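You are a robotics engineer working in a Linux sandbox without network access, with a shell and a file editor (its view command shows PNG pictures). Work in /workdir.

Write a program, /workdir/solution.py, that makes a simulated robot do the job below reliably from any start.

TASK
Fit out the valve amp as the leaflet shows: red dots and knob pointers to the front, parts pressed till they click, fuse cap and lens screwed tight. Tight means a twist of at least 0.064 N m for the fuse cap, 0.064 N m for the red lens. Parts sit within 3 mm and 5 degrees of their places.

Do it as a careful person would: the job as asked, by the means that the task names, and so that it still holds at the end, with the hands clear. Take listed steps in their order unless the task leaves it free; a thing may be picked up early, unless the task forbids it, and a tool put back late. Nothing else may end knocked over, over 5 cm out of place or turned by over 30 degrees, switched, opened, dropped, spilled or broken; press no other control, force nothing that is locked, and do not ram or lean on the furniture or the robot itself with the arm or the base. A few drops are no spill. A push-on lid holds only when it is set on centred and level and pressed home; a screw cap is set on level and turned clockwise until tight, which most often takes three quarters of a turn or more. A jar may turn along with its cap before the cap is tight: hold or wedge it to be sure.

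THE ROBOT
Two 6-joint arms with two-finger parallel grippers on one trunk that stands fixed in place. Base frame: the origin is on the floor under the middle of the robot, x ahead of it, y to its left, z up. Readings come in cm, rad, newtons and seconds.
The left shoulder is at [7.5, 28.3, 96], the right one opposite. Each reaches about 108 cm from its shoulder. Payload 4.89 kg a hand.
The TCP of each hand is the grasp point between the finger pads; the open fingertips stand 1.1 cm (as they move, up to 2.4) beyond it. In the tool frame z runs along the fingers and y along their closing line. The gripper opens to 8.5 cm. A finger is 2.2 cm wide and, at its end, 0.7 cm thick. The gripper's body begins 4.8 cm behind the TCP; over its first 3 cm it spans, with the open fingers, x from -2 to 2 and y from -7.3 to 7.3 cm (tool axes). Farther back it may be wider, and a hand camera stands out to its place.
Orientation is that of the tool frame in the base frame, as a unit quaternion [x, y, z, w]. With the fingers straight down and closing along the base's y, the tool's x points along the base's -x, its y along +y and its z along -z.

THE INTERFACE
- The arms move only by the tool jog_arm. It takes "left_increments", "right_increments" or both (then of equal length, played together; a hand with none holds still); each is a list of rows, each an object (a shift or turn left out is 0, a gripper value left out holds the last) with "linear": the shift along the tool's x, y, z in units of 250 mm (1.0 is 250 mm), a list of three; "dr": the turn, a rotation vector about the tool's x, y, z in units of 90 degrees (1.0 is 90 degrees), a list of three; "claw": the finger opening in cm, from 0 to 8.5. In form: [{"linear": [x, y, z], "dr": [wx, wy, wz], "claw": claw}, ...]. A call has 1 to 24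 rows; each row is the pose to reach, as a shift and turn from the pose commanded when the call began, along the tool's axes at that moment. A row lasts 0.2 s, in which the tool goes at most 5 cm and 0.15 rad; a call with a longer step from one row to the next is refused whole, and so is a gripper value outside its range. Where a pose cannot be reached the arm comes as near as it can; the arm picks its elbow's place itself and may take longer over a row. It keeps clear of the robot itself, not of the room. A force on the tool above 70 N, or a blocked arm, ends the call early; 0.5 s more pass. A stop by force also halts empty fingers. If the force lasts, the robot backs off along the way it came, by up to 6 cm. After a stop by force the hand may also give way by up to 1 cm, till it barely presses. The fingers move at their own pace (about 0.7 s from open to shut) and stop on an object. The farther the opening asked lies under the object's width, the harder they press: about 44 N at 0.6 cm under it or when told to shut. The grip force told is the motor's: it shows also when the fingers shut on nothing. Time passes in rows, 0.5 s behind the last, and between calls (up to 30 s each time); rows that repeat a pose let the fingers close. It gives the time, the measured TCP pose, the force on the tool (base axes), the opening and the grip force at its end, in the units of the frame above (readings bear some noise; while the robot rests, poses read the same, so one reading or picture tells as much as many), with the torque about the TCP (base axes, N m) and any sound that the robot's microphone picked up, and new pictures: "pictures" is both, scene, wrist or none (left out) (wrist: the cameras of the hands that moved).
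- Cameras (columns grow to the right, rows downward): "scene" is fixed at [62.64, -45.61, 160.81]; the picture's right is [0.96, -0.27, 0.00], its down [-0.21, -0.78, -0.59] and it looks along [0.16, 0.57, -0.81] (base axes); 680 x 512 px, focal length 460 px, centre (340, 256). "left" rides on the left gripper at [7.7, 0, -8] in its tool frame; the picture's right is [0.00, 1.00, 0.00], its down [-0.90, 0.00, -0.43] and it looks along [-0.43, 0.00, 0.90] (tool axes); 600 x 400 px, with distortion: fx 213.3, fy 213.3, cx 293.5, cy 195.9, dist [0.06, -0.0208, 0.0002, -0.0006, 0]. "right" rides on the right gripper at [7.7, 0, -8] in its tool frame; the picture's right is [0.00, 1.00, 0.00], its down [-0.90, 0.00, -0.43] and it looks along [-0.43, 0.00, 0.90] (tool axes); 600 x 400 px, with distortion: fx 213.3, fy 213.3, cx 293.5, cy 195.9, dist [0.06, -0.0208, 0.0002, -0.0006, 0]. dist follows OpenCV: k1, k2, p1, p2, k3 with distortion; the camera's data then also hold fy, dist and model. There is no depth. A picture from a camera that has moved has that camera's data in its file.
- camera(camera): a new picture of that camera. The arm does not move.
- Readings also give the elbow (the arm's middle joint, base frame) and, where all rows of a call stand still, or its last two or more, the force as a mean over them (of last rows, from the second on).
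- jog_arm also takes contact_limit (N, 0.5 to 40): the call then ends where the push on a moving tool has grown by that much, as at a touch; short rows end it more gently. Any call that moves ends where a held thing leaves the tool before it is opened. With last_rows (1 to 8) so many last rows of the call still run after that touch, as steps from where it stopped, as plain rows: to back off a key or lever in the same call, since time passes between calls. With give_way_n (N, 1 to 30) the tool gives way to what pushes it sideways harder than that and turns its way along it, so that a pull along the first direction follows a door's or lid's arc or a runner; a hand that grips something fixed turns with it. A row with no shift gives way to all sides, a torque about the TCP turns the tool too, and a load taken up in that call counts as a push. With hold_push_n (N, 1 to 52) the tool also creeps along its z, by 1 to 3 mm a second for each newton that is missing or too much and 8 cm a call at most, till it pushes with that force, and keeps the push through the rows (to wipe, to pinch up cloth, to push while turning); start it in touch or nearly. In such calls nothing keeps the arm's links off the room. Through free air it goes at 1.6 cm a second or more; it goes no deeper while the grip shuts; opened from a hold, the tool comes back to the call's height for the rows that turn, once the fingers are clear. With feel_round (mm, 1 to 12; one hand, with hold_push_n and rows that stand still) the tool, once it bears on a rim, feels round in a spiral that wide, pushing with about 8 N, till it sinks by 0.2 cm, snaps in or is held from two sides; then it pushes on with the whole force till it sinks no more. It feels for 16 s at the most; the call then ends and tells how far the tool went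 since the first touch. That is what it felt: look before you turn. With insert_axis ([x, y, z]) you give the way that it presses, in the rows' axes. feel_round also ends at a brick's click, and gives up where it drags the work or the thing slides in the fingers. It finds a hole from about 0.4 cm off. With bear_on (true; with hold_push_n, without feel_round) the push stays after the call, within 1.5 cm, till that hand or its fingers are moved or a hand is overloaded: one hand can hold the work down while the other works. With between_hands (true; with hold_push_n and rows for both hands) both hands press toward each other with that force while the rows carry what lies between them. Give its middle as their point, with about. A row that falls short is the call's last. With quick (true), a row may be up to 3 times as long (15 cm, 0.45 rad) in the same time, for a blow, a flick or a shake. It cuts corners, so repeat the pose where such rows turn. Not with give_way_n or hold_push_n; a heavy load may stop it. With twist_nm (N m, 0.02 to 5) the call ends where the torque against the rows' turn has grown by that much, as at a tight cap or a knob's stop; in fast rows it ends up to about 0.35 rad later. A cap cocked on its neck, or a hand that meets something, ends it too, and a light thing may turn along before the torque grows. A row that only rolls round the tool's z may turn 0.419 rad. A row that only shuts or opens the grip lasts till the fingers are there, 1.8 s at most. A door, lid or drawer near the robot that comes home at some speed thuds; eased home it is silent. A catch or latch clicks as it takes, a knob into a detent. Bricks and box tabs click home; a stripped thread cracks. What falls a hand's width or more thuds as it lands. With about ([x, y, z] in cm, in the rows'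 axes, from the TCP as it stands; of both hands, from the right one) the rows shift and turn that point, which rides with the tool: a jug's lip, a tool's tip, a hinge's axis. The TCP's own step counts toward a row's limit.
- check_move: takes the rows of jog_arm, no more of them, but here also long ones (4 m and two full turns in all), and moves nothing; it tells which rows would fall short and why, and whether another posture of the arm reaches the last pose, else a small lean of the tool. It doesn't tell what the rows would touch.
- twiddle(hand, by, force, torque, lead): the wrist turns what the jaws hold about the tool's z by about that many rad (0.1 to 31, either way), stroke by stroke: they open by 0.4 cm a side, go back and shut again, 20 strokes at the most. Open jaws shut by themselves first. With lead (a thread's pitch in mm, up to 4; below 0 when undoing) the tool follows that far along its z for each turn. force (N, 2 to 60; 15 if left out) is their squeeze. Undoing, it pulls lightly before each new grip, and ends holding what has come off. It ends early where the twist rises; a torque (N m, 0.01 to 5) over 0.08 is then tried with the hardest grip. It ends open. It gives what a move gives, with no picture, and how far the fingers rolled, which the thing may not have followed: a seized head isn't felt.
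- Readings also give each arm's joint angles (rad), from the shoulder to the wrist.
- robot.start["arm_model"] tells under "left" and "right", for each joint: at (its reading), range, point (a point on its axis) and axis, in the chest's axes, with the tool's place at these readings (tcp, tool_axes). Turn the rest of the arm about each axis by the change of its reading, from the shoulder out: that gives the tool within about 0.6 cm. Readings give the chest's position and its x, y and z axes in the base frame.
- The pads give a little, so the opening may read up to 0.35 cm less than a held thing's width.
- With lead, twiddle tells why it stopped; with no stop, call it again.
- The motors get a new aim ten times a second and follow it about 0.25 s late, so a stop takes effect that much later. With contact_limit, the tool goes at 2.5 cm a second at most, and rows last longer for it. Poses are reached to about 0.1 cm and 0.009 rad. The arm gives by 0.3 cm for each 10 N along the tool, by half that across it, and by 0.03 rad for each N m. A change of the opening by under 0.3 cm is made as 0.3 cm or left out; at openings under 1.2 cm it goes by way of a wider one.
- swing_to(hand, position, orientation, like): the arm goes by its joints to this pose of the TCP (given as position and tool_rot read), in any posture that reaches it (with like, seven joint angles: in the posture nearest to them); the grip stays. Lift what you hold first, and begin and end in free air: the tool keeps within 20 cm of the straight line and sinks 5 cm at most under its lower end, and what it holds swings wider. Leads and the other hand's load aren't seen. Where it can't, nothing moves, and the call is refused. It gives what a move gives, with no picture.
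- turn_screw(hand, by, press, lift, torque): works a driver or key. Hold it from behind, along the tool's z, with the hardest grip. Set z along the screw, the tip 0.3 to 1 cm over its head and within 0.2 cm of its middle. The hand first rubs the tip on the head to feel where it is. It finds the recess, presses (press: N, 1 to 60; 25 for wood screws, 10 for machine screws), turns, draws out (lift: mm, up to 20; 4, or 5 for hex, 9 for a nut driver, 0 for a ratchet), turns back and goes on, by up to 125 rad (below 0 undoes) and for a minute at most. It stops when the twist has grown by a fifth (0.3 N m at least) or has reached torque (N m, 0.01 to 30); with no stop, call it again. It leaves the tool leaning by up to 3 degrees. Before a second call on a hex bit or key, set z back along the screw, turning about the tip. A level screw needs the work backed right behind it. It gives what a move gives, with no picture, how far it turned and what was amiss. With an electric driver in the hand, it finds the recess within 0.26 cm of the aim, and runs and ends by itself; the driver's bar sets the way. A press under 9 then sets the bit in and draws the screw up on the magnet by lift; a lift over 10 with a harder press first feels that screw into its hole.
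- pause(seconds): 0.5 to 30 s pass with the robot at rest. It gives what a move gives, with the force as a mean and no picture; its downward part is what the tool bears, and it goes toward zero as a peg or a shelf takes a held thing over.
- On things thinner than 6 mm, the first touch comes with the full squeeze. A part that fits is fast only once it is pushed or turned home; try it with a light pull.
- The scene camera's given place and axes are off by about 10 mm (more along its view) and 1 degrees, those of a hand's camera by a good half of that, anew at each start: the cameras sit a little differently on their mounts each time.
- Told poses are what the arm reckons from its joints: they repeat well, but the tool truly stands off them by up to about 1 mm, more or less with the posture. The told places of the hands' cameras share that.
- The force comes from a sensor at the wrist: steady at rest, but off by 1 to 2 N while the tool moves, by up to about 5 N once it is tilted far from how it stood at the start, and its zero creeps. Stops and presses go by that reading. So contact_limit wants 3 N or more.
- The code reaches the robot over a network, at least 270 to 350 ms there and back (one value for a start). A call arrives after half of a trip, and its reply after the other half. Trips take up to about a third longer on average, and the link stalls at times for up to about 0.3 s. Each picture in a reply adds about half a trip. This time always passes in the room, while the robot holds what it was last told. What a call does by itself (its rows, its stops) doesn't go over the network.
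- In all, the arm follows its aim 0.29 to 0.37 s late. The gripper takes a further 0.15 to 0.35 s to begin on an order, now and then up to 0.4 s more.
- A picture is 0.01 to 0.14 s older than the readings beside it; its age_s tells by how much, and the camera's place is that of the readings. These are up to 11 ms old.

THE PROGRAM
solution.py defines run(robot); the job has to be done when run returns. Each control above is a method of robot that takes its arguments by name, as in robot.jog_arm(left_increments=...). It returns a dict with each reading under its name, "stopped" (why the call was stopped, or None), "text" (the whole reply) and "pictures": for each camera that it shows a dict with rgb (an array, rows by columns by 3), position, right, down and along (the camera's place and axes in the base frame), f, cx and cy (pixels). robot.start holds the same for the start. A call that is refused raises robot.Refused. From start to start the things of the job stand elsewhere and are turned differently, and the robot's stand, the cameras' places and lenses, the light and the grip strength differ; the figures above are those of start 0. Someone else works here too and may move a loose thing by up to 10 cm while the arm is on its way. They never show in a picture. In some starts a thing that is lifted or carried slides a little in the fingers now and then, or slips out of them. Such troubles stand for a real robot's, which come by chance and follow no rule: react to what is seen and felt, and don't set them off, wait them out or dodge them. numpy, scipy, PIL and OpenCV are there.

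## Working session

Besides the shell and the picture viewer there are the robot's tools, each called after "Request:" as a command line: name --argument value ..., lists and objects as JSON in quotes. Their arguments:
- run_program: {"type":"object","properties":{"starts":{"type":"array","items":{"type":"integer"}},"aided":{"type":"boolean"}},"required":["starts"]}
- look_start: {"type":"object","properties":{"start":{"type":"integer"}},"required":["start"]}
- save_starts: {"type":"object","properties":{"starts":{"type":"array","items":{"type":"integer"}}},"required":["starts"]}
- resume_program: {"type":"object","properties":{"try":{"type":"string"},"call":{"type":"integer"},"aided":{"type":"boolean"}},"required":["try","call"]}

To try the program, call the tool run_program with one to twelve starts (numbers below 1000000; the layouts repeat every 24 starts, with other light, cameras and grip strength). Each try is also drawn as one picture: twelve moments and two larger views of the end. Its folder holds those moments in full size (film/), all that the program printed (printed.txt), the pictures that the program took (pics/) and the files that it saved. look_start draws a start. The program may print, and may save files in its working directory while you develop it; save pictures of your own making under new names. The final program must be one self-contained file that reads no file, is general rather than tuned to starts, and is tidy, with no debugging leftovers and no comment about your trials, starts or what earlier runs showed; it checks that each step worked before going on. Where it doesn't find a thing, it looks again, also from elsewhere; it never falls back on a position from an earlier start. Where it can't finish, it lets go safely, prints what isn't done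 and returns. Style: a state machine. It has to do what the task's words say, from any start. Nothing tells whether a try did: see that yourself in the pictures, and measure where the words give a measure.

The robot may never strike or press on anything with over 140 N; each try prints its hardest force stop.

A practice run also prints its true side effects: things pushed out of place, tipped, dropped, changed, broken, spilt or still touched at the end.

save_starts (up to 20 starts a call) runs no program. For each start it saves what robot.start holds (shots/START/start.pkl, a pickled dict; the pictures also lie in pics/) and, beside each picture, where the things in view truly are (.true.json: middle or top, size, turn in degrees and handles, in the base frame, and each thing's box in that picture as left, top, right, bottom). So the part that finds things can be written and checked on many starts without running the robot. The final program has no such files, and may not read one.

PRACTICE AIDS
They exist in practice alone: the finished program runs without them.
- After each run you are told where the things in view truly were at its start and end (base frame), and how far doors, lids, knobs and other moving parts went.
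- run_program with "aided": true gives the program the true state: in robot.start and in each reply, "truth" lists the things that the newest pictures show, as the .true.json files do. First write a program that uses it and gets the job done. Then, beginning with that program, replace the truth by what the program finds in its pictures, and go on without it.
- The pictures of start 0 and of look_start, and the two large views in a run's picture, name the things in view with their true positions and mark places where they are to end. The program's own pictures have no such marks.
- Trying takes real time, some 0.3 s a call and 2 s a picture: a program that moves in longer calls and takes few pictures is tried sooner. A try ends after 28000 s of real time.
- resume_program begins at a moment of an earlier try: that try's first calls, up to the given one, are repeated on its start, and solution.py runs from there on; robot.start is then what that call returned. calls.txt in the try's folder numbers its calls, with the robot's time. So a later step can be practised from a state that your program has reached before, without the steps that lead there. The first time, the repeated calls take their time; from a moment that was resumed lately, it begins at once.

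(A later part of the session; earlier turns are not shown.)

```bash
cd /workdir && sed -n 1,280p src/g_fitter.py
```

```text
# ---------------------------------------------------------------- the job

# A look is a point on the bench, the way from it to the camera (both in the amp's frame) and the distance.
DOT_LOOKS = [((0, 4, 0), (-0.5, 0.1, 1), 24), ((0, 4, 0), (-0.3, 0.55, 1), 20), ((0, 4, 0), (-0.45, -0.35, 1), 20),
             ((0, -2, 0), (-0.2, 0, 1), 18), ((0, 7, 0), (-0.7, 0, 1), 18)]
DOT_ROLLS = (0, -75, 75, 40, -40)
BENCH_LOOKS = [((0, 30, -4), (-0.8, -0.1, 1), 27), ((2, 30, -4), (0, 0, 1), 28), ((2, 44, -5), (-0.1, -0.2, 1), 27),
               ((-4, 44, -5), (-0.6, 0, 1), 27), ((-14, 28, -5), (-0.3, 0, 1), 27),
               ((0, -26, -4), (-0.8, 0.1, 1), 27), ((0, -26, -4), (0, 0, 1), 28), ((12, -26, -5), (-0.3, 0.2, 1), 27),
               ((12, -34, -5), (-0.3, -0.5, 1), 27), ((-6, -40, -5), (-0.3, -0.2, 1), 27)]
SETBACKS_PER_PART, CLEAR_MARK, TIGHT = 10, 0.13, 0.064


@dataclass
class Strokes:
    """The hand's strokes at a screwed part: from the roll `first` to `last` about the tool's pose `centre`."""
    centre: np.ndarray
    first: float
    last: float
    turned: float = 0.0

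    def at(self, roll):
        return self.centre @ turn("z", roll)

    def roll(self, tool):
        return heading(axis_of(inverse(self.centre) @ tool, "x"))

    def follow(self, start, tool, force):
        """Count a stroke, and move the centre towards the thread's axis by how the stroke pulled the tool aside."""
        stroke = self.roll(tool) - start
        self.turned += stroke
        if stroke > 30:
            pull = (origin(tool) - origin(self.centre) + 0.01 * force) * [1, 1, 0]
            self.centre = shift(*0.25 * (pull - np.cross(UP, pull) / np.tan(np.radians(stroke / 2)))) @ self.centre


class Fitter:
    """The state machine: each state is a method that does one step, checks it and returns the next state."""

    def __init__(self, robot):
        self.bench = Bench()
        self.rig, self.planner = Rig(robot, self.bench), Planner(self.bench)
        self.jobs = [(kind, seat) for kind in ORDER for seat in kind.seats]
        self.start_views = [self.rig.view(name, picture) for name, picture in robot.start["pictures"].items()]
        self.views, self.wrong_amps, self.mistaken = [], [], []
        self.hand = self.part = self.plan = self.last_seen = self.sightings = self.as_gripped = self.strokes = None
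        self.setbacks = self.searches = self.moves = 0

    def run(self):
        state = self.find_amp
        while state:
            try:
                state = state()
            except Setback as setback:
                print(f"{state.__name__}: {setback}")
                self.setbacks, self.moves = self.setbacks + 1, 0
                self.planner.boldness = 0.7 * self.setbacks
                state = self.recover if self.setbacks < SETBACKS_PER_PART else self.give_up

    @property
    def seat(self):
        return self.bench.seat(*self.jobs[0])

    @property
    def held(self):
        """The held part in the base frame."""
        held = self.rig.held[self.hand]
        return replace(held, pose=self.rig.tool(self.hand) @ held.pose)

    def nearest_hand(self, point):
        return min(self.planner.hands, key=lambda hand: length(point - shoulder(hand)))

    def look_at_bench(self, hand, point, way, distance, roll=0):
        amp = self.bench.amp
        return self.rig.look(hand, place(amp, [point])[0], amp[:3, :3] @ way, distance,
                             axis_of(amp @ turn("z", 180 + roll), "x"))

    # ------------------------------------------------------------ states: finding things

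    def find_amp(self):
        """Find the amp, and calibrate both hands' cameras on its red dots."""
        bench, sightings, hands = self.bench, [], []
        bench.amp = guess_amp(self.start_views, self.wrong_amps)
        if bench.amp is None:
            return self.give_up
        for hand in sorted(SIDE, key=lambda hand: length(origin(bench.amp) - shoulder(hand))):
            found = []
            for (point, way, distance), roll in zip(DOT_LOOKS, DOT_ROLLS):
                view = len(found) < 3 and self.look_at_bench(
                    hand, point, np.multiply(way, [1, SIDE[hand], 1]), distance, roll * SIDE[hand])
                dots, pixels = match_dots(view, bench.amp, bench.solids(), 4.5) if view else ([], [])
                if len(dots) >= 5:
                    found.append((view, dots, pixels))
                    bench.amp = adjust(bench.amp, sightings + found, [self.rig.cameras[name] for name in hands + [hand]])
            if len(found) >= 2:
                sightings, hands = sightings + found, hands + [hand]
        if not hands:
            self.wrong_amps.append(bench.amp)
            self.start_views = [self.rig.view("scene"), *self.start_views]
            raise Setback("the amp is not where it seemed to be")
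        self.planner.hands, self.sightings = hands, sightings
        return self.survey

    def survey(self):
        """Look over the whole bench, each time from somewhat different places."""
        bench, views = self.bench, []
        looks = [(self.nearest_hand(place(bench.amp, [point])[0]), point, way, distance)
                 for point, way, distance in BENCH_LOOKS]
        for hand, point, way, distance in sorted(looks, key=lambda look: look[0] in self.rig.parked):
            other = min(self.searches, 1) * RANDOM.normal(size=(2, 3)) * [1, 1, 0]
            views.append(self.look_at_bench(hand, point + 5 * other[0], way + 0.3 * other[1], distance))
        self.views, self.last_seen = [view for view in views if view], None
        if self.sightings:
            self.views += [view for view, _, _ in self.sightings]
            self.calibrate()
        if not bench.leaflet:
            bench.find_leaflet(self.views)
        return self.take_stock

    def calibrate(self):
        """Refine the amp's pose and the cameras' places and colours by the first survey's pictures."""
        bench, cameras = self.bench, [self.rig.cameras[hand] for hand in self.planner.hands]
        sightings = [(view, *match_dots(view, bench.amp, bench.solids(), 0.6)) for view in self.views]
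        bench.amp = adjust(bench.amp, [one for one in sightings if len(one[1]) >= 3], cameras)
        for view in self.views:
            view.relocate()
        for camera in cameras:
            camera.grey = tray_grey([view for view in self.views if view.camera is camera], bench.amp, bench.solids())
        self.sightings = None

    def look_around(self):
        """Look, from several sides, around the place where a part was last seen."""
        middle = place(inverse(self.bench.amp), [self.last_seen])[0] * [1, 1, 0] + [0, 0, FOAM]
        hand, ways = self.nearest_hand(self.last_seen), outward(np.array([180, 100, 260, 0]) + RANDOM.uniform(-30, 30))
        views = [self.look_at_bench(hand, middle + 3 * way, 0.45 * way + UP, 24) for way in ways]
        self.views = [view for view in views if view]
        return self.take_stock

    def take_stock(self):
        """Find every part that is still to be fitted, and look closely at the doubtful ones."""
        bench, mistakes = self.bench, len(self.mistaken)
        while True:
            doubtful = [part for kind in PLAINEST_FIRST for part in self.gather(kind)]
            bench.surveyed |= not any(map(bench.missing, ORDER))
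            mistaken = [part for part in sorted(doubtful, key=lambda part: part.middle[1]) if self.is_mistaken(part)]
            self.mistaken += mistaken
            if not mistaken or len(self.mistaken) > mistakes + 5:
                break
        if not any(map(bench.missing, ORDER)):
            self.searches = 0
            return self.choose
        self.searches += 1
        if self.searches == 3:
            self.mistaken = []
        if self.searches <= 3:
            return self.look_around if self.last_seen is not None and self.searches == 1 else self.survey
        bench.surveyed, self.searches = True, 0
        if not any(part.kind is self.jobs[0][0] for part in bench.loose):
            raise Setback(f"can't find a {self.jobs[0][0].name}")
        return self.choose

    def gather(self, kind):
        """Note down the missing parts of a kind that the views show. Gives those that need a closer look."""
        bench, found, rival = self.bench, [], 0

        def is_new(part):
            return not any(map(part.overlaps, bench.loose + [other for other in self.mistaken if other.kind is kind]))

        if bench.missing(kind):
            bench.loose += list(filter(is_new, bench.in_holes(kind, self.views)))[:bench.missing(kind)]
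        for part in filter(is_new, bench.search(kind, self.views, self.last_seen) if bench.missing(kind) else []):
            if not bench.missing(kind):
                rival = part.merit
                break
            found.append(bench.polish(part, self.views))
            bench.loose.append(found[-1])
        for view in self.views:
            view.maps.clear()
        return [part for part in found if part.merit - oddness(kind, part.spot) < max(PLAIN, rival + 0.06)]

    def is_mistaken(self, part):
        with suppress(Setback):
            return not self.examine(self.nearest_hand(part.middle), part)

    def examine(self, hand, part):
        """Take close pictures of a part and fit it anew. Gives the pictures, or none if the part isn't there."""
        kind, bench = part.kind, self.bench
        front = heading(shoulder(hand) - part.middle)
        if part.stance == LYING:
            along = heading(axis_of(part.pose, "z"))
            sides = [along + np.clip(wrap(front - along), -25, 25), front,
                     along + 180 + np.clip(wrap(front - along - 180), -25, 25)]
        else:
            front = heading(-axis_of(bench.amp, "x"))
            sides = [front - 40, front + 40]
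        views, found = [], None
        for side in sides + [front - 90, front + 90, front]:
            way = (0.3 if side == front else 0.8) * outward(side) + UP
            views += filter(None, [self.rig.look(hand, part.middle, way, 13 + 0.8 * kind.height)])
            if len(views) >= len(sides):
                found = bench.best_fit(part, views)
                if found.merit < FAINT or found.lead > 0.05:
                    break
        if not views:
            raise Setback(f"can't get a look at the {kind.name}")
        found = found or bench.best_fit(part, views)
        if found.merit < FAINT:
            bench.loose.remove(part)
            return []
        part.pose, part.spot, part.merit, part.marked = found.pose, found.spot, found.merit, False
        return views

    def read_mark(self, hand, part, views):
        """Find the dot or pointer of a standing part, going round it; if it doesn't show, it's on the far side."""
        front = heading(-axis_of(self.bench.amp, "x"))
        for side in (0, 100, -100, 160, -160, None):
            degrees, clarity = find_mark(part.kind, part.pose, self.bench.evidence(views, part))
            if clarity > (0.3 if part.kind in (SMALL_VALVE, KNOB) else 0.18) or side is None:
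                break
            views += filter(None, [self.rig.look(hand, part.middle, outward(front + side) + UP, 16)])
        part.marked = clarity > 0.08
        if not part.marked:
            degrees = heading(-unit(place(inverse(part.pose), [view.eye for view in views])).sum(0))
        part.pose = part.pose @ turn("z", degrees)

    # ------------------------------------------------------------ states: moving a part

    def choose(self):
        """Choose the part, of the kind that is next, which is the easiest to pick up."""
        if not self.jobs:
            return self.finish
        parts = [part for part in self.bench.loose if part.kind is self.jobs[0][0]]
        if not parts:
            return self.survey
        strains = {part: self.planner.strains(part, part) for part in parts}
        self.part = self.part if self.part in parts and not self.setbacks else min(parts, key=lambda p: strains[p].min())
        direct = strains[self.part].min(2) + np.minimum(self.planner.at_seat(self.seat, self.part).min(2), 6)
        self.hand = self.planner.hands[direct.min(1).argmin()] if np.isfinite(direct.min()) else self.nearest_hand(
            self.part.middle)
        return self.inspect

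    def inspect(self):
        """Look closely at the part and at what lies around it, and plan its move."""
        part = self.part
        if part.misses >= 4 and part.merit < PLAIN:
            self.mistaken.append(part)
            return self.lose(part)
        views = self.examine(self.hand, part)
        if not views:
            return self.lose(part)
        for other in self.bench.vanished(views):
            if other is not part and not self.examine(self.hand, other):
                return self.lose(other)
        if part.kind.mark and part.stance in (UPRIGHT, IN_HOLE):
            self.read_mark(self.hand, part, views)
        self.plan = self.planner.plan(part, self.seat)
        if np.isinf(self.plan.cost) or (part.misses % 3 == 2 and part.stance == LYING):
            self.plan = min(self.plan, self.planner.rescue(part), key=lambda plan: plan.cost)
        self.moves += 1
        if np.isinf(self.plan.cost) or self.moves > 8:
            raise Setback(f"no way to move the {part.kind.name}")
        self.hand, self.views = self.plan.hand, views
        return self.pick

    def lose(self, part):
        """A part is not where it was: look for it."""
        print(f"the {part.kind.name} is no longer where it was")
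        self.bench.loose = [other for other in self.bench.loose if other is not part]
        self.last_seen, self.searches = part.middle, 0
        return self.look_around

    def pick(self):
        rig, hand, part, plan = self.rig, self.hand, self.part, self.plan
        tool = part.pose @ plan.grasp
        opening = self.planner.opening(plan.width, tool, part)
        part.misses += 1
        rig.travel(hand, tool @ shift(z=-BACK_OFF), opening)
        evidence = self.bench.evidence([rig.still_view(hand)], part)
```

```bash
cd /workdir && sed -n 281,541p src/g_fitter.py
```

```text
        in_sight = evidence[0].shows(part.balls[:, :3]).mean() > 0.5
        if in_sight and part.misses == 1 and judge(part.kind, part.pose[None], evidence, 1.5)[0] < 0.05:
            raise Setback(f"the {part.kind.name} does not show at its place")
        reply = rig.slide(hand, tool, 0.5, contact_limit=7)
        short = length(origin(rig.tool(hand)) - origin(tool))
        if short < 0.35:
            if not reply["stopped"]:
                rig.settle(hand, tool)
            rig.grip(hand, max(plan.width - 0.8, 0))
            if abs(rig.readings[hand + "_finger_gap"] - plan.width) < 0.3 + 0.04 * plan.width:
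                return self.lift
            rig.grip(hand, opening)
        rig.slide(hand, tool @ shift(z=-BACK_OFF))
        raise Setback(f"missed the {part.kind.name}" if short < 0.35 else f"touched something at the {part.kind.name}")

    def lift(self):
        rig, hand, part = self.rig, self.hand, self.part
        rise = self.bench.rise(part, part)
        self.bench.loose.remove(part)
        rig.held[hand] = replace(part, pose=inverse(self.plan.grasp))
        self.as_gripped = rig.held[hand].pose, rig.view(hand)
        rig.slide(hand, shift(z=rise) @ rig.tool(hand), 0.8)
        self.check_hold()
        return self.carry

    def check_hold(self):
        if self.rig.readings[self.hand + "_finger_gap"] < self.plan.width - 0.3 - 0.04 * self.plan.width:
            raise Setback(f"the {self.held.kind.name} has slipped out")

    def above_target(self):
        """The tool's pose that holds the part over its target."""
        target = self.plan.target
        return shift(z=self.bench.rise(target)) @ target.pose @ inverse(self.rig.held[self.hand].pose)

    def carry(self):
        self.rig.travel(self.hand, self.above_target())
        self.check_hold()
        return self.line_up

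    def line_up(self):
        """See how the part sits in the fingers and where the amp is, and correct for both."""
        rig, hand, target = self.rig, self.hand, self.plan.target
        view = rig.still_view(hand)
        self.follow_slip(view)
        if target.spot is None and target.kind.mark:
            self.follow_mark(view)
        dots, pixels = match_dots(view, self.bench.amp, self.bench.solids() + [self.held.solid], 1.2)
        if len(dots) >= 3:
            amp = adjust(self.bench.amp, [(view, dots, pixels)])
            if length(place(amp, dots) - place(self.bench.amp, dots)).mean() > 0.15:
                target.pose, self.bench.amp = amp @ inverse(self.bench.amp) @ target.pose, amp
        tool = target.pose @ inverse(rig.held[hand].pose)
        strain = self.planner.strain(hand, self.plan.width + 0.5, tool[None], self.bench.rise(target),
                                     self.bench.obstacles(), -0.1)
        if np.isinf(strain[0]):
            raise Setback(f"the {target.kind.name} does not sit right in the fingers")
        rig.slide(hand, self.above_target())
        rig.settle(hand, self.above_target())
        return self.enter

    def follow_slip(self, view):
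        held = self.rig.held[self.hand]
        pose = None if held.kind in FEATURELESS else find_slip(held.kind, *self.as_gripped, view)
        if pose is not None:
            print(f"the {held.kind.name} has slid in the fingers")
            held.pose = pose

    def follow_mark(self, view):
        """Measure where the held part's mark points."""
        held = self.held
        degrees, clarity = find_mark(held.kind, shift(*centre_line(view, held)) @ held.pose, [Evidence(view, [])])
        if clarity < CLEAR_MARK or abs(degrees) > 20:
            raise Setback(f"the mark on the {held.kind.name} does not show at its place")
        self.rig.held[self.hand].pose = self.rig.held[self.hand].pose @ turn("z", degrees)

    def height_over_target(self):
        return self.held.pose[2, 3] - self.plan.target.pose[2, 3]

    def felt_at(self, height):
        """The part is felt to be this high over its target: it has slid in the fingers by the difference."""
        pose = shift(z=height - self.height_over_target()) @ self.held.pose
        self.rig.held[self.hand].pose = inverse(self.rig.tool(self.hand)) @ pose

    def enter(self):
        """Lower the part onto its target, feeling for the way in where it catches."""
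        rig, hand, target = self.rig, self.hand, self.plan.target
        kind, to_seat = target.kind, target.spot is None
        flat = not to_seat and target.stance != IN_HOLE
        near_enough = kind.lead_in if to_seat else 1.0 if flat else 0.55
        rig.clicked = False
        if not rig.lower(hand, self.height_over_target() + 1.8)["stopped"]:
            raise Setback(f"the {kind.name} meets nothing at its place")
        self.check_hold()
        if to_seat and self.height_over_target() > 0.3:
            rig.press(hand, 7, self.height_over_target())
        if self.height_over_target() < -0.25:
            self.felt_at(0)
        elif self.height_over_target() > near_enough and not rig.clicked and not flat:
            if kind is not SHIELD and self.height_over_target() < 2.2 and rig.is_hemmed_in(hand):
                self.felt_at(near_enough / 2)
            elif rig.feel_round(hand):
                rig.lower(hand, self.height_over_target() + 0.5)
        if self.height_over_target() > near_enough and not rig.clicked:
            raise Setback(f"the {kind.name} catches on something")
        if self.height_over_target() < -1:
            raise Setback(f"the {kind.name} goes past its place")
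        if not to_seat:
            return self.set_down
        return self.start_thread if kind in SCREWED else self.release if kind is FUSE else self.square_up

    def square_up(self):
        """Turn the part, where it stands in its seat, till its mark is straight to the front."""
        rig, hand = self.rig, self.hand
        for _ in range(3 if self.held.kind.mark and not rig.clicked else 0):
            self.follow_mark(rig.still_view(hand))
            askew = wrap(heading(axis_of(self.plan.target.pose, "x")) - heading(axis_of(self.held.pose, "x")))
            if abs(askew) < 1.2:
                break
            axis = shift(*origin(self.held.pose))
            rig.slide(hand, axis @ turn("z", askew) @ inverse(axis) @ rig.tool(hand))
        return self.press_home

    def set_down(self):
        self.part = replace(self.plan.target, merit=PLAIN, misses=0)
        self.let_go()
        self.bench.loose.append(self.part)
        return self.choose

    def let_go(self):
        rig, hand = self.rig, self.hand
        rig.grip(hand, self.planner.opening(self.plan.width, rig.tool(hand)))
        rig.held[hand] = None
        rig.slide(hand, rig.tool(hand) @ shift(z=-BACK_OFF), 0.8)

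    def press_home(self):
        """Press the part till it clicks."""
        self.rig.press(self.hand, 55, self.height_over_target() + 0.4)
        return self.release if self.rig.clicked else self.press_on_top

    def press_on_top(self):
        """The fingers slide on the part before it clicks: press on its top with their tips."""
        rig, hand, seat = self.rig, self.hand, self.seat
        held, holding = rig.held[hand], rig.tool(hand)
        opening = self.planner.opening(self.plan.width, holding)
        self.let_go()
        tips = pose_of(holding[:3, :3], origin(seat.pose) + (seat.kind.height + 2) * UP) @ shift(z=0.2 - fingertip(0))
        back = rig.tool(hand)
        rig.slide(hand, shift(z=max(tips[2, 3] - back[2, 3], 0) + 1) @ back)
        rig.slide(hand, tips)
        rig.grip(hand, 0)
        if rig.lower(hand, 3)["stopped"]:
            rig.press(hand, 58, 1)
        rig.slide(hand, tips)
        if rig.clicked:
            return self.count_fitted
        rig.grip(hand, opening)
        rig.slide(hand, back)
        rig.slide(hand, holding, 0.5, contact_limit=7)
        rig.grip(hand, max(self.plan.width - 0.8, 0))
        rig.held[hand] = replace(held, pose=inverse(rig.tool(hand)) @ seat.pose)
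        raise Setback(f"the {seat.kind.name} does not click home")

    def start_thread(self):
        """Find out how far the hand can roll about the part, among its neighbours."""
        centre = self.rig.tool(self.hand)
        self.strokes = Strokes(centre, *self.planner.free_rolls(self.hand, centre, self.plan.width + 0.9))
        if self.strokes.last - self.strokes.first < 15:
            raise Setback(f"no room to turn the {self.held.kind.name}")
        return self.screw

    def screw(self):
        """Turn the part clockwise by a stroke, and take a new grip."""
        rig, hand, strokes = self.rig, self.hand, self.strokes
        start = strokes.roll(rig.tool(hand))
        stopped = rig.slide(hand, strokes.at(strokes.last), twist_nm=0.06)["stopped"]
        strokes.follow(start, rig.tool(hand), rig.force(hand))
        self.regrip(strokes.first)
        if strokes.turned > 6 * 360:
            raise Setback(f"the {self.held.kind.name} does not get tight")
        return self.tighten if stopped else self.screw

    def regrip(self, roll):
        rig, hand = self.rig, self.hand
        rig.grip(hand, self.plan.width + 0.9)
        rig.slide(hand, self.strokes.at(roll))
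        rig.grip(hand, self.plan.width - 0.8)
        self.check_hold()

    def tighten(self):
        """Turn on, little by little, till the part bears the twist that makes it tight."""
        rig, hand, strokes = self.rig, self.hand, self.strokes
        rig.grip(hand, self.plan.width + 0.9)
        zero, twists = np.mean([rig.twist(hand) for _ in range(4)]), [0, 0]
        rig.grip(hand, self.plan.width - 0.8)
        while len(twists) < 12 and np.mean(twists[-3:]) < 2 * TIGHT:
            rig.jog(hand, rig.tool(hand) @ turn("z", [0.5, 1, 1.5]))
            twists.append(rig.twist(hand) - zero)
        if np.mean(twists[-4:]) < 1.2 * TIGHT:
            strokes.turned += 15
            return self.screw
        return self.release if strokes.turned > 240 else self.unscrew

    def unscrew(self):
        """The part got tight too early, so it sits cocked: turn it back off its thread."""
        strokes = self.strokes
        for _ in range(int((strokes.turned + 120) / (strokes.last - strokes.first)) + 1):
            self.regrip(strokes.last)
            self.rig.slide(self.hand, strokes.at(strokes.first))
        raise Setback(f"the {self.held.kind.name} sat cocked on its thread")

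    def release(self):
        self.let_go()
        return self.count_fitted

    def count_fitted(self):
        kind, seat = self.jobs.pop(0)
        print(f"{kind.name} fitted")
        self.bench.fitted.append(Part(kind, inverse(self.bench.amp) @ self.bench.seat(kind, seat).pose))
        self.setbacks = self.moves = self.planner.boldness = 0
        return self.choose

    # ------------------------------------------------------------ states: setbacks and the end

    def recover(self):
        """After a setback: put aside what is held, or look for what was dropped, and start the part anew."""
        rig, hand = self.rig, self.hand
        if self.bench.amp is None or any(self.bench.amp is wrong for wrong in self.wrong_amps):
            return self.find_amp
        if not (hand and rig.held[hand]):
            return self.choose if self.bench.surveyed else self.survey
        held = self.held
        rig.slide(hand, shift(z=self.bench.rise(held)) @ rig.tool(hand), 0.8)
        try:
            self.check_hold()
        except Setback:
            rig.held[hand] = None
            return self.lose(held)
        self.follow_slip(rig.still_view(hand))
        plan = self.planner.put_aside(hand, rig.held[hand], self.plan.width)
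        if np.isinf(plan.cost):
            raise Setback(f"no place to put down the {held.kind.name}")
        self.plan = plan
        return self.carry

    def give_up(self):
        print("not done:", ", ".join(kind.name for kind, _ in self.jobs))
        self.jobs = []
        if self.hand and self.rig.held[self.hand]:
            with suppress(Setback):
                self.rig.lower(self.hand, self.held.middle[2] - PLATE_HEIGHT - TABLE)
                self.let_go()
        return self.finish

    def finish(self):
        for hand in sorted(SIDE, key=lambda hand: hand != self.hand) if self.bench.amp is not None else ():
            with suppress(Setback):
                self.rig.park(hand)


def run(robot):
    Fitter(robot).run()
```

Request:
run_program --starts '[1,2,3,5,6,7,14,17,21,23]' --aided true

```text
start 1: the program ran to its end; ended at 2906 s after 1412 calls; force stops 0; side effects: none; picture: runs/022_start1/film.png
truly, at the start (base frame, cm): mains fuse middle [73.0, -7.5, 76.1], turned -90.0 degrees; black power valve middle [88.5, 48.5, 79.2], turned -65.0 degrees; black power valve middle [88.5, 42.0, 79.2], turned -120.0 degrees; brown rectifier valve middle [88.5, 35.5, 79.2], turned -75.0 degrees; can capacitor middle [77.3, 58.9, 75.6], turned 161.0 degrees; can capacitor middle [75.0, 43.5, 77.0], turned -104.0 degrees; small valve middle [73.5, 48.0, 77.5], turned -70.0 degrees; valve shield middle [90.0, -8.4, 75.9], turned -56.0 degrees; small valve middle [69.7, 41.0, 76.4], turned -73.0 degrees; valve shield middle [97.7, -16.8, 75.4], turned 61.0 degrees; small valve middle [73.5, 36.0, 77.5], turned -60.0 degrees; valve shield middle [95.9, -7.8, 75.4], turned 95.0 degrees; cream knob middle [84.3, -6.5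, 75.3], turned -60.0 degrees; cream knob middle [84.3, -11.9, 75.3], turned -130.0 degrees; cream knob middle [84.3, -17.3, 75.3], turned -105.0 degrees; cream knob middle [78.8, -6.5, 75.3], turned -40.0 degrees
truly, at the end (base frame, cm): black power valve middle [87.4, 19.2, 84.3], turned -90.0 degrees; black power valve middle [87.4, 25.0, 84.3], turned -90.0 degrees; brown rectifier valve middle [87.4, 13.4, 84.3], turned -92.0 degrees; can capacitor middle [79.5, 1.3, 83.3], turned -92.0 degrees; can capacitor middle [79.6, 7.7, 83.3], turned -91.0 degrees; valve shield middle [79.6, 25.7, 82.8], turned 178.0 degrees; valve shield middle [79.6, 20.1, 82.8], turned 113.0 degrees; valve shield middle [79.6, 14.5, 82.8], turned -71.0 degrees; cream knob middle [74.0, 11.0, 80.8], turned -89.0 degrees; cream knob middle [74.0, 16.0, 80.8], turned -90.0 degrees; cream knob middle [74.0, 26.0, 80.8], turned -91.0 degrees; cream knob middle [74.0, 21.0, 80.8], turned -91.0 degrees; fuse cap middle [73.9, 0.5, 82.2], turned 30.0 degrees; red lens middle [73.9, 5.9, 80.8], turned 62.0 degrees; valve guard middle [87.4, 19.2, 84.7], turned -90.0 degrees; orange polishing cloth middle [81.8, -57.3, 75.9], its own corners [[79.4, -45.9, 74.1], [80.7, -54.6, 74.1], [90.7, -63.8, 74.1], [75.7, -58.5, 74.1]], 29% lying open
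1083 pick: the small valve does not show at its place
1133 pick: touched something at the small valve
1276 pick: touched something at the small valve
1673 pick: touched something at the shield
1715 pick: touched something at the shield
END notes 5 fitted 19 t 2906.2 cpu193 MB 451

start 2: the program ran to its end; ended at 2214 s after 1078 calls; force stops 0; side effects: none; picture: runs/022_start2/film.png
truly, at the start (base frame, cm): mains fuse middle [68.0, -12.5, 76.1], turned -90.0 degrees; black power valve middle [83.5, 43.5, 79.2], turned -65.0 degrees; black power valve middle [83.5, 37.0, 79.2], turned -120.0 degrees; brown rectifier valve middle [83.5, 30.5, 79.2], turned -75.0 degrees; can capacitor middle [87.9, 53.5, 75.6], turned -60.0 degrees; can capacitor middle [79.2, 52.1, 75.6], turned 155.0 degrees; small valve middle [68.5, 43.0, 77.5], turned -70.0 degrees; valve shield middle [84.2, -19.2, 75.9], turned 82.0 degrees; small valve middle [68.5, 37.0, 77.5], turned -115.0 degrees; valve shield middle [91.5, -14.0, 75.4], turned -76.0 degrees; small valve middle [68.5, 31.0, 77.5], turned -60.0 degrees; valve shield middle [94.0, -25.6, 75.4], turned 60.0 degrees; cream knob middle [79.3, -11.5, 75.3], turned -60.0 degrees; cream knob middle [79.3, -16.9, 75.3], turned -130.0 degrees; cream knob middle [79.3, -22.3, 75.3], turned -105.0 degrees; cream knob middle [73.8, -11.5, 75.3], turned -40.0 degrees
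truly, at the end (base frame, cm): mains fuse middle [68.9, -4.5, 81.3], turned -90.0 degrees; black power valve middle [82.4, 20.1, 84.3], turned -89.0 degrees; black power valve middle [82.4, 14.3, 84.3], turned -90.0 degrees; brown rectifier valve middle [82.3, 8.5, 84.3], turned -89.0 degrees; can capacitor middle [74.5, -3.7, 83.3], turned -89.0 degrees; can capacitor middle [74.5, 2.7, 83.3], turned -90.0 degrees; small valve middle [74.5, 9.5, 82.6], turned -90.0 degrees; valve shield middle [74.6, 20.7, 82.8], turned -78.0 degrees; small valve middle [74.6, 15.1, 82.6], turned -90.0 degrees; valve shield middle [74.5, 9.5, 82.8], turned -22.0 degrees; small valve middle [74.6, 20.7, 82.6], turned -89.0 degrees; valve shield middle [74.6, 15.1, 82.8], turned -135.0 degrees; cream knob middle [68.9, 6.0, 80.8], turned -89.0 degrees; cream knob middle [69.0, 16.0, 80.8], turned -90.0 degrees; cream knob middle [69.0, 21.0, 80.8], turned -90.0 degrees; cream knob middle [68.9, 11.0, 80.8], turned -90.0 degrees
END notes 0 fitted 19 t 2213.5 cpu134 MB 421

start 3: the program ran to its end; ended at 1763 s after 1035 calls; force stops 2, the hardest at 81 N; side effects: none; picture: runs/022_start3/film.png
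truly, at the start (base frame, cm): mains fuse middle [68.0, -17.5, 76.1], turned -90.0 degrees; black power valve middle [83.5, 38.5, 79.2], turned -65.0 degrees; black power valve middle [83.5, 32.0, 79.2], turned -120.0 degrees; brown rectifier valve middle [83.5, 25.5, 79.2], turned -75.0 degrees; can capacitor middle [71.8, 47.5, 75.6], turned -178.0 degrees; can capacitor middle [84.3, 47.8, 75.6], turned 91.0 degrees; small valve middle [68.5, 38.0, 77.5], turned -70.0 degrees; valve shield middle [84.9, -26.8, 75.9], turned 177.0 degrees; small valve middle [68.5, 32.0, 77.5], turned -115.0 degrees; valve shield middle [95.2, -34.9, 75.4], turned 141.0 degrees; small valve middle [68.5, 26.0, 77.5], turned -60.0 degrees; valve shield middle [67.4, -26.6, 75.9], turned 143.0 degrees; cream knob middle [79.3, -16.5, 75.3], turned -60.0 degrees; cream knob middle [79.3, -21.9, 75.3], turned -130.0 degrees; cream knob middle [79.3, -27.3, 75.3], turned -105.0 degrees; cream knob middle [73.8, -16.5, 75.3], turned -40.0 degrees
truly, at the end (base frame, cm): mains fuse middle [68.0, -17.5, 76.1], turned -90.0 degrees; black power valve middle [82.3, 15.1, 84.3], turned -89.0 degrees; black power valve middle [82.3, 9.3, 84.3], turned -90.0 degrees; brown rectifier valve middle [82.3, 3.5, 84.3], turned -90.0 degrees; can capacitor middle [71.8, 47.5, 75.6], turned -178.0 degrees; can capacitor middle [84.3, 47.8, 75.6], turned 91.0 degrees; small valve middle [68.5, 38.0, 77.5], turned -70.0 degrees; valve shield middle [84.9, -26.5, 75.9], turned 97.0 degrees; small valve middle [68.5, 32.0, 77.5], turned -115.0 degrees; valve shield middle [95.2, -34.9, 75.4], turned 141.0 degrees; small valve middle [68.5, 26.0, 77.5], turned -60.0 degrees; valve shield middle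 [67.1, -26.7, 75.9], turned -159.0 degrees; cream knob middle [79.3, -16.5, 75.3], turned -60.0 degrees; cream knob middle [79.3, -21.9, 75.3], turned -130.0 degrees; cream knob middle [79.3, -27.3, 75.3], turned -105.0 degrees; cream knob middle [73.8, -16.5, 75.3], turned -40.0 degrees
402 carry: the right arm did not get through: stopped in row 20 (right hand): the held thing l
404 the cage is no longer where it was
581 take_stock: can't find a cage
773 take_stock: can't find a cage
967 take_stock: can't find a cage
1226 take_stock: can't find a cage
END notes 12 fitted 3 t 1763.2 cpu121 MB 400

start 5: the program ran to its end; ended at 2204 s after 1024 calls; force stops 0; side effects: none; picture: runs/022_start5/film.png
truly, at the start (base frame, cm): mains fuse middle [68.0, -2.5, 76.1], turned -90.0 degrees; black power valve middle [83.5, 53.5, 79.2], turned -65.0 degrees; black power valve middle [83.5, 47.0, 79.2], turned -120.0 degrees; brown rectifier valve middle [83.5, 40.5, 79.2], turned -75.0 degrees; can capacitor middle [70.3, 62.1, 75.6], turned -8.0 degrees; can capacitor middle [81.8, 63.8, 75.6], turned 167.0 degrees; small valve middle [68.5, 53.0, 77.5], turned -70.0 degrees; valve shield middle [85.3, -1.5, 77.4], turned -90.0 degrees; small valve middle [68.5, 47.0, 77.5], turned -115.0 degrees; valve shield middle [67.3, -11.4, 75.9], turned -156.0 degrees; small valve middle [68.5, 41.0, 77.5], turned -60.0 degrees; valve shield middle [68.9, -6.0, 75.9], turned 4.0 degrees; cream knob middle [79.3, -1.5, 75.3], turned -60.0 degrees; cream knob middle [79.3, -6.9, 75.3], turned -130.0 degrees; cream knob middle [79.3, -12.3, 75.3], turned -105.0 degrees; cream knob middle [73.8, -1.5, 75.3], turned -40.0 degrees
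truly, at the end (base frame, cm): mains fuse middle [68.9, 5.5, 81.3], turned -90.0 degrees; black power valve middle [82.3, 24.3, 84.3], turned -90.0 degrees; black power valve middle [82.3, 30.1, 84.3], turned -89.0 degrees; brown rectifier valve middle [82.3, 18.5, 84.3], turned -87.0 degrees; can capacitor middle [74.5, 12.7, 83.3], turned -89.0 degrees; can capacitor middle [74.5, 6.3, 83.3], turned -88.0 degrees; valve shield middle [74.5, 30.7, 82.8], turned 150.0 degrees; valve shield middle [74.5, 25.1, 82.8], turned -167.0 degrees; valve shield middle [74.5, 19.5, 82.8], turned -163.0 degrees; cream knob middle [68.9, 16.0, 80.8], turned -87.0 degrees; cream knob middle [68.9, 26.0, 80.8], turned -89.0 degrees; cream knob middle [68.9, 31.0, 80.8], turned -89.0 degrees; cream knob middle [68.9, 21.0, 80.8], turned -89.0 degrees; fuse cap middle [68.9, 5.5, 82.2], turned 35.0 degrees; red lens middle [68.9, 10.9, 80.8], turned 35.0 degrees; valve guard middle [82.3, 24.3, 84.7], turned -90.0 degrees
460 the capacitor has slid in the fingers
492 enter: the capacitor catches on something
496 the capacitor has slid in the fingers
500 the capacitor has slid in the fingers
533 enter: the capacitor catches on something
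537 the capacitor has slid in the fingers
END notes 8 fitted 19 t 2203.7 cpu126 MB 442

start 6: the program ran to its end; ended at 2344 s after 1112 calls; force stops 0; side effects: none; picture: runs/022_start6/film.png
truly, at the start (base frame, cm): black power valve middle [83.5, 43.5, 79.2], turned -65.0 degrees; black power valve middle [83.5, 37.0, 79.2], turned -120.0 degrees; brown rectifier valve middle [83.5, 30.5, 79.2], turned -75.0 degrees; can capacitor middle [83.2, 53.5, 75.6], turned 150.0 degrees; can capacitor middle [76.5, 33.5, 78.2], turned -55.0 degrees; small valve middle [68.5, 43.0, 77.5], turned -70.0 degrees; valve shield middle [92.7, -16.9, 75.4], turned 116.0 degrees; small valve middle [68.5, 37.0, 77.5], turned -115.0 degrees; valve shield middle [93.6, -31.0, 75.4], turned 73.0 degrees; small valve middle [68.5, 31.0, 77.5], turned -60.0 degrees; valve shield middle [66.5, -19.6, 75.9], turned 124.0 degrees; cream knob middle [79.3, -11.5, 75.3], turned -60.0 degrees; cream knob middle [79.3, -16.9, 75.3], turned -130.0 degrees; cream knob middle [79.3, -22.3, 75.3], turned -105.0 degrees; cream knob middle [73.8, -11.5, 75.3], turned -40.0 degrees; fuse cap middle [73.5, -16.9, 75.6], turned -90.0 degrees
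truly, at the end (base frame, cm): black power valve middle [82.4, 20.1, 84.3], turned -90.0 degrees; black power valve middle [82.3, 14.3, 84.3], turned -90.0 degrees; brown rectifier valve middle [82.3, 8.5, 84.3], turned -90.0 degrees; can capacitor middle [74.5, -3.7, 83.3], turned -94.0 degrees; can capacitor middle [74.5, 2.7, 83.3], turned -90.0 degrees; small valve middle [74.5, 9.5, 82.6], turned -90.0 degrees; valve shield middle [74.5, 9.5, 82.8], turned -150.0 degrees; valve shield middle [74.6, 20.7, 82.8], turned -122.0 degrees; small valve middle [74.6, 15.1, 82.6], turned -90.0 degrees; valve shield middle [74.6, 15.1, 82.8], turned -43.0 degrees; cream knob middle [68.9, 6.0, 80.8], turned -91.0 degrees; cream knob middle [69.0, 16.0, 80.8], turned -90.0 degrees; cream knob middle [69.0, 21.0, 80.8], turned -90.0 degrees; cream knob middle [68.9, 11.0, 80.8], turned -91.0 degrees; fuse cap middle [68.9, -4.5, 82.2], turned 75.0 degrees; red lens middle [68.9, 0.9, 80.8], turned 45.0 degrees
559 press_on_top: the capacitor does not click home
570 the capacitor has slid in the fingers
END notes 2 fitted 19 t 2343.4 cpu135 MB 479

start 7: the program ran to its end; ended at 2761 s after 1400 calls; force stops 0; side effects: none; picture: runs/022_start7/film.png
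truly, at the start (base frame, cm): mains fuse middle [68.0, -17.5, 76.1], turned -90.0 degrees; black power valve middle [83.5, 38.5, 79.2], turned -65.0 degrees; black power valve middle [83.5, 32.0, 79.2], turned -120.0 degrees; brown rectifier valve middle [83.5, 25.5, 79.2], turned -75.0 degrees; can capacitor middle [65.8, 47.7, 75.6], turned 159.0 degrees; can capacitor middle [69.6, 28.1, 77.0], turned -94.0 degrees; small valve middle [68.5, 38.0, 77.5], turned -70.0 degrees; valve shield middle [93.8, -21.3, 75.4], turned 166.0 degrees; small valve middle [68.5, 32.0, 77.5], turned -115.0 degrees; valve shield middle [93.1, -28.5, 75.4], turned -12.0 degrees; small valve middle [71.2, 21.2, 75.5], turned 116.0 degrees; valve shield middle [85.4, -22.7, 75.9], turned 165.0 degrees; cream knob middle [79.3, -16.5, 75.3], turned -60.0 degrees; cream knob middle [79.3, -21.9, 75.3], turned -130.0 degrees; cream knob middle [79.3, -27.3, 75.3], turned -105.0 degrees; cream knob middle [73.8, -16.5, 75.3], turned -40.0 degrees
truly, at the end (base frame, cm): black power valve middle [82.4, 15.1, 84.3], turned -89.0 degrees; black power valve middle [82.4, 9.3, 84.3], turned -90.0 degrees; brown rectifier valve middle [82.4, 3.5, 84.3], turned -89.0 degrees; can capacitor middle [74.6, -8.7, 83.3], turned -90.0 degrees; can capacitor middle [74.6, -2.3, 83.3], turned -89.0 degrees; small valve middle [74.6, 15.7, 82.6], turned -90.0 degrees; valve shield middle [74.6, 4.5, 82.8], turned 179.0 degrees; small valve middle [74.6, 10.1, 82.6], turned -91.0 degrees; valve shield middle [74.6, 10.1, 82.8], turned 178.0 degrees; small valve middle [74.6, 4.5, 82.6], turned -90.0 degrees; valve shield middle [74.6, 15.7, 82.8], turned -108.0 degrees; cream knob middle [69.0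, 1.0, 80.8], turned -85.0 degrees; cream knob middle [69.0, 6.0, 80.8], turned -90.0 degrees; cream knob middle [69.0, 16.0, 80.8], turned -91.0 degrees; cream knob middle [69.0, 11.0, 80.8], turned -89.0 degrees; fuse cap middle [69.0, -9.5, 82.2], turned 60.0 degrees
472 the capacitor has slid in the fingers
969 pick: touched something at the small valve
1015 pick: touched something at the small valve
1063 pick: touched something at the small valve
1107 pick: touched something at the small valve
1107 the small valve is no longer where it was
END notes 8 fitted 19 t 2761.2 cpu212 MB 393

start 14: the program ran to its end; ended at 2334 s after 1166 calls; force stops 0; side effects: none; picture: runs/022_start14/film.png
truly, at the start (base frame, cm): mains fuse middle [73.0, -12.5, 76.1], turned -90.0 degrees; black power valve middle [88.5, 43.5, 79.2], turned -65.0 degrees; black power valve middle [88.5, 37.0, 79.2], turned -120.0 degrees; brown rectifier valve middle [88.5, 30.5, 79.2], turned -75.0 degrees; can capacitor middle [77.2, 43.8, 76.1], turned 2.0 degrees; can capacitor middle [84.9, 52.8, 75.6], turned 175.0 degrees; small valve middle [73.5, 43.0, 77.5], turned -70.0 degrees; valve shield middle [90.8, -13.1, 75.9], turned -31.0 degrees; small valve middle [73.5, 37.0, 77.5], turned -115.0 degrees; valve shield middle [73.3, -21.8, 75.9], turned -31.0 degrees; small valve middle [73.5, 31.0, 77.5], turned -60.0 degrees; valve shield middle [96.1, -17.4, 75.4], turned -12.0 degrees; cream knob middle [84.3, -11.5, 75.3], turned -60.0 degrees; cream knob middle [84.3, -16.9, 75.3], turned -130.0 degrees; cream knob middle [84.3, -22.3, 75.3], turned -105.0 degrees; cream knob middle [78.8, -11.5, 75.3], turned -40.0 degrees
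truly, at the end (base frame, cm): black power valve middle [87.3, 20.1, 84.3], turned -90.0 degrees; black power valve middle [87.3, 14.3, 84.3], turned -90.0 degrees; brown rectifier valve middle [87.3, 8.5, 84.3], turned -90.0 degrees; can capacitor middle [79.5, -3.7, 83.3], turned -90.0 degrees; can capacitor middle [79.5, 2.7, 83.3], turned -89.0 degrees; small valve middle [79.5, 9.5, 82.6], turned -90.0 degrees; valve shield middle [79.5, 15.1, 82.8], turned -135.0 degrees; small valve middle [79.5, 15.1, 82.6], turned -91.0 degrees; valve shield middle [79.5, 20.7, 82.8], turned 104.0 degrees; valve shield middle [79.5, 9.5, 82.8], turned -137.0 degrees; cream knob middle [73.9, 6.0, 80.8], turned -89.0 degrees; cream knob middle [73.9, 21.0, 80.8], turned -89.0 degrees; cream knob middle [73.9, 11.0, 80.8], turned -88.0 degrees; cream knob middle [73.9, 16.0, 80.8], turned -88.0 degrees; fuse cap middle [73.9, -4.5, 82.2], turned 47.0 degrees; red lens middle [73.9, 0.9, 80.8], turned 35.0 degrees
1271 pick: touched something at the shield
1306 pick: touched something at the shield
END notes 2 fitted 19 t 2334.2 cpu157 MB 401

start 17: the program ran to its end; ended at 4948 s after 2634 calls; force stops 0; side effects: va shield on the floor; picture: runs/022_start17/film.png
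truly, at the start (base frame, cm): mains fuse middle [78.0, -7.5, 76.1], turned -90.0 degrees; black power valve middle [93.5, 48.5, 79.2], turned -65.0 degrees; black power valve middle [93.5, 42.0, 79.2], turned -120.0 degrees; brown rectifier valve middle [93.5, 35.5, 79.2], turned -75.0 degrees; can capacitor middle [82.4, 46.3, 76.1], turned 1.0 degrees; can capacitor middle [79.2, 59.1, 75.6], turned 28.0 degrees; small valve middle [78.5, 48.0, 77.5], turned -70.0 degrees; valve shield middle [100.7, -12.5, 75.4], turned -91.0 degrees; small valve middle [78.5, 42.0, 77.5], turned -115.0 degrees; valve shield middle [102.5, -20.4, 75.4], turned 89.0 degrees; small valve middle [78.5, 36.0, 77.5], turned -60.0 degrees; valve shield middle [95.3, -17.3, 77.4], turned -90.0 degrees; cream knob middle [89.3, -6.5, 75.3], turned -60.0 degrees; cream knob middle [89.3, -11.9, 75.3], turned -130.0 degrees; cream knob middle [89.3, -17.3, 75.3], turned -105.0 degrees; cream knob middle [83.8, -6.5, 75.3], turned -40.0 degrees
truly, at the end (base frame, cm): mains fuse middle [78.0, -7.6, 76.1], turned -90.0 degrees; black power valve middle [92.3, 19.2, 84.3], turned -90.0 degrees; black power valve middle [92.3, 25.0, 84.3], turned -90.0 degrees; brown rectifier valve middle [92.3, 13.4, 84.3], turned -90.0 degrees; can capacitor middle [84.5, 1.2, 83.3], turned -91.0 degrees; can capacitor middle [84.5, 7.6, 83.3], turned -91.0 degrees; small valve middle [84.5, 14.4, 82.6], turned -90.0 degrees; valve shield middle [84.5, 20.0, 82.8], turned -15.0 degrees; small valve middle [84.5, 20.0, 82.6], turned -90.0 degrees; valve shield middle [36.5, 37.3, 1.4], turned 37.0 degrees; valve shield middle [84.5, 25.6, 82.8], turned -60.0 degrees; cream knob middle [89.3, -6.6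, 75.3], turned -60.0 degrees; cream knob middle [89.3, -12.0, 75.3], turned -130.0 degrees; cream knob middle [89.3, -17.4, 75.3], turned -105.0 degrees; cream knob middle [83.8, -6.6, 75.3], turned -40.0 degrees; fuse cap middle [83.5, -12.0, 75.6], turned -90.0 degrees
478 the capacitor has slid in the fingers
1108 the shield is no longer where it was
1447 pick: touched something at the shield
1482 pick: touched something at the shield
1582 pick: touched something at the shield
1635 pick: touched something at the shield
END notes 20 fitted 11 t 4947.8 cpu454 MB 409

start 21: the program ran to its end; ended at 2141 s after 1066 calls; force stops 0; side effects: none; picture: runs/022_start21/film.png
truly, at the start (base frame, cm): mains fuse middle [73.0, -2.5, 76.1], turned -90.0 degrees; black power valve middle [88.5, 53.5, 79.2], turned -65.0 degrees; black power valve middle [88.5, 47.0, 79.2], turned -120.0 degrees; brown rectifier valve middle [88.5, 40.5, 79.2], turned -75.0 degrees; can capacitor middle [81.0, 57.0, 78.1], turned 141.0 degrees; can capacitor middle [80.9, 63.5, 75.6], turned -36.0 degrees; small valve middle [73.5, 53.0, 77.5], turned -70.0 degrees; valve shield middle [98.2, -15.1, 75.4], turned 54.0 degrees; small valve middle [73.5, 47.0, 77.5], turned -115.0 degrees; valve shield middle [95.9, -2.5, 75.4], turned -90.0 degrees; small valve middle [73.5, 41.0, 77.5], turned -60.0 degrees; valve shield middle [90.3, -12.3, 77.4], turned -90.0 degrees; cream knob middle [84.3, -1.5, 75.3], turned -60.0 degrees; cream knob middle [84.3, -6.9, 75.3], turned -130.0 degrees; cream knob middle [84.3, -12.3, 75.3], turned -105.0 degrees; cream knob middle [78.8, -1.5, 75.3], turned -40.0 degrees
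truly, at the end (base frame, cm): mains fuse middle [73.9, 5.5, 81.3], turned -105.0 degrees; black power valve middle [87.3, 24.3, 84.3], turned -91.0 degrees; black power valve middle [87.3, 30.1, 84.3], turned -91.0 degrees; brown rectifier valve middle [87.3, 18.5, 84.3], turned -94.0 degrees; can capacitor middle [79.5, 12.7, 83.3], turned -92.0 degrees; can capacitor middle [79.5, 6.3, 83.3], turned -91.0 degrees; valve shield middle [79.5, 25.1, 82.8], turned -178.0 degrees; valve shield middle [79.5, 19.5, 82.8], turned -80.0 degrees; valve shield middle [79.5, 30.7, 82.8], turned -60.0 degrees; cream knob middle [73.9, 16.0, 80.8], turned -91.0 degrees; cream knob middle [73.9, 26.0, 80.8], turned -91.0 degrees; cream knob middle [73.9, 31.0, 80.8], turned -92.0 degrees; cream knob middle [73.9, 21.0, 80.8], turned -91.0 degrees; fuse cap middle [73.9, 5.5, 82.2], turned 76.0 degrees; red lens middle [73.9, 10.9, 80.8], turned 52.0 degrees; valve guard middle [87.3, 24.3, 84.7], turned -90.0 degrees
END notes 0 fitted 19 t 2141.0 cpu125 MB 444

start 23: the program ran to its end; ended at 2158 s after 1056 calls; force stops 0; side effects: none; picture: runs/022_start23/film.png
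truly, at the start (base frame, cm): mains fuse middle [73.0, -7.5, 76.1], turned -90.0 degrees; black power valve middle [88.5, 48.5, 79.2], turned -65.0 degrees; black power valve middle [88.5, 42.0, 79.2], turned -120.0 degrees; brown rectifier valve middle [88.5, 35.5, 79.2], turned -75.0 degrees; can capacitor middle [92.8, 54.9, 75.6], turned 2.0 degrees; can capacitor middle [67.3, 40.5, 75.6], turned -92.0 degrees; small valve middle [73.5, 48.0, 77.5], turned -70.0 degrees; valve shield middle [89.4, -10.4, 75.9], turned 126.0 degrees; small valve middle [73.5, 42.0, 77.5], turned -115.0 degrees; valve shield middle [95.8, -6.9, 75.4], turned 83.0 degrees; small valve middle [73.5, 36.0, 77.5], turned -60.0 degrees; valve shield middle [98.1, -20.1, 75.4], turned -1.0 degrees; cream knob middle [84.3, -6.5, 75.3], turned -60.0 degrees; cream knob middle [84.3, -11.9, 75.3], turned -130.0 degrees; cream knob middle [84.3, -17.3, 75.3], turned -105.0 degrees; cream knob middle [78.8, -6.5, 75.3], turned -40.0 degrees
truly, at the end (base frame, cm): black power valve middle [87.3, 19.3, 84.3], turned -90.0 degrees; black power valve middle [87.3, 25.1, 84.3], turned -90.0 degrees; brown rectifier valve middle [87.3, 13.5, 84.3], turned -90.0 degrees; can capacitor middle [79.5, 1.3, 83.3], turned -90.0 degrees; can capacitor middle [79.5, 7.7, 83.3], turned -92.0 degrees; valve shield middle [79.5, 25.7, 82.8], turned 103.0 degrees; valve shield middle [79.5, 14.5, 82.8], turned -106.0 degrees; valve shield middle [79.5, 20.1, 82.8], turned 105.0 degrees; cream knob middle [73.9, 11.0, 80.8], turned -88.0 degrees; cream knob middle [73.9, 16.0, 80.8], turned -89.0 degrees; cream knob middle [73.9, 21.0, 80.8], turned -89.0 degrees; cream knob middle [73.9, 26.0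, 80.8], turned -89.0 degrees; fuse cap middle [73.9, 0.5, 82.2], turned 47.0 degrees; red lens middle [73.9, 5.9, 80.8], turned 39.0 degrees; valve guard middle [87.3, 19.3, 84.7], turned -90.0 degrees
1054 pick: touched something at the shield
END notes 1 fitted 19 t 2157.6 cpu129 MB 470
```

```bash
cd /workdir && awk '$1>=330 && $1<=600' runs/022_start3/log.txt | cut -c1-170 | head -50; grep -n "force\|stopped" runs/022_start3/log.txt | grep -v "touch" | tail -8 | cut -c1-170
```

```text
 346   held mark [-0.74  0.45] ERR[0.03 0.07 0.07] tilt1 yaw-0.5
 353    call 4.5 F [0.3 0.  2.2] M0.010 gap 3.53 over0.21  the force on the tool change
 354   held mark [-0.44  0.38] ERR[-0.01  0.05  0.05] tilt1 yaw-0.6
 365    press 6@0.20 13@0.17 18@0.16 23@0.05 3@0.06 click
 369 ## rectifier fitted
 384   exam r 2 cage [ -0. -36.   0.   0.  -0.   0.] m0.44 
 384   plan 3.0 right tilt15 lean15 tip6.1 w 5.2 -> None
 402    call F [0.1 1.2 0.6] M-0.010 gap 4.43 over11.21  the held thing left the tool
 402 ## carry: the right arm did not get through: stopped in row 20 (right hand): the held thing left the tool; the commanded pose is now the measured one
 404 ## the cage is no longer where it was
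 428   stock cap41 cap36 kno48 kno46 kno45 kno43 fus52 len39 shi40 shi41 shi32 sma43 sma37 sma36 fus24
 447   stock cap41 cap36 kno48 kno46 kno45 kno43 fus52 len39 shi40 shi41 shi32 sma43 sma37 sma36 fus24
 500   amp [76.49  3.56 79.63] 0.03 ['left', 'right'] True
 500   stock cap41 cap36 kno48 kno46 kno45 kno43 fus52 len39 shi40 shi41 shi32 sma43 sma37 sma36 fus24
 546   amp [76.49  3.56 79.63] 0.03 ['left', 'right'] True
 558   exam l 0 cage [16.1  3.8 19.5  0.   0.   0. ] m0.18 
 569   exam l 0 cage [-11.6  -2.7  76.3   0.   -0.1   0. ] m0.20 
 581   exam l 0 cage [16.1  3.8 19.7  0.   0.   0. ] m0.18 
 581 ## take_stock: can't find a cage
11: 242    call 4.5 F [ 0.2 -0.5  2. ] M0.000 gap 2.88 over0.14  the force on the tool change
19: 298    call 4.5 F [ 0.2 -0.1  0.5] M0.000 gap 2.88 over0.16  the force on the tool change
27: 353    call 4.5 F [0.3 0.  2.2] M0.010 gap 3.53 over0.21  the force on the tool change
34: 402 ## carry: the right arm did not get through: stopped in row 20 (right hand): the held thing left the tool; the commanded pose is now the measured one
103:1754    call F [-4.4  3.2 16.3] M-0.200 gap 8.15   the force on the tool passed
104:1754 ## inspect: the right arm did not get through: stopped in row 3 (right hand): the force on the tool passed its limit at 81 N (the readings are from after the sto
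106:1758    call F [-3.9  3.7 18.3] M-0.230 gap 8.21   the force on the tool passed
107:1758 ## inspect: the right arm did not get through: stopped in row 3 (right hand): the force on the tool passed its limit at 72 N (the readings are from after the sto
```

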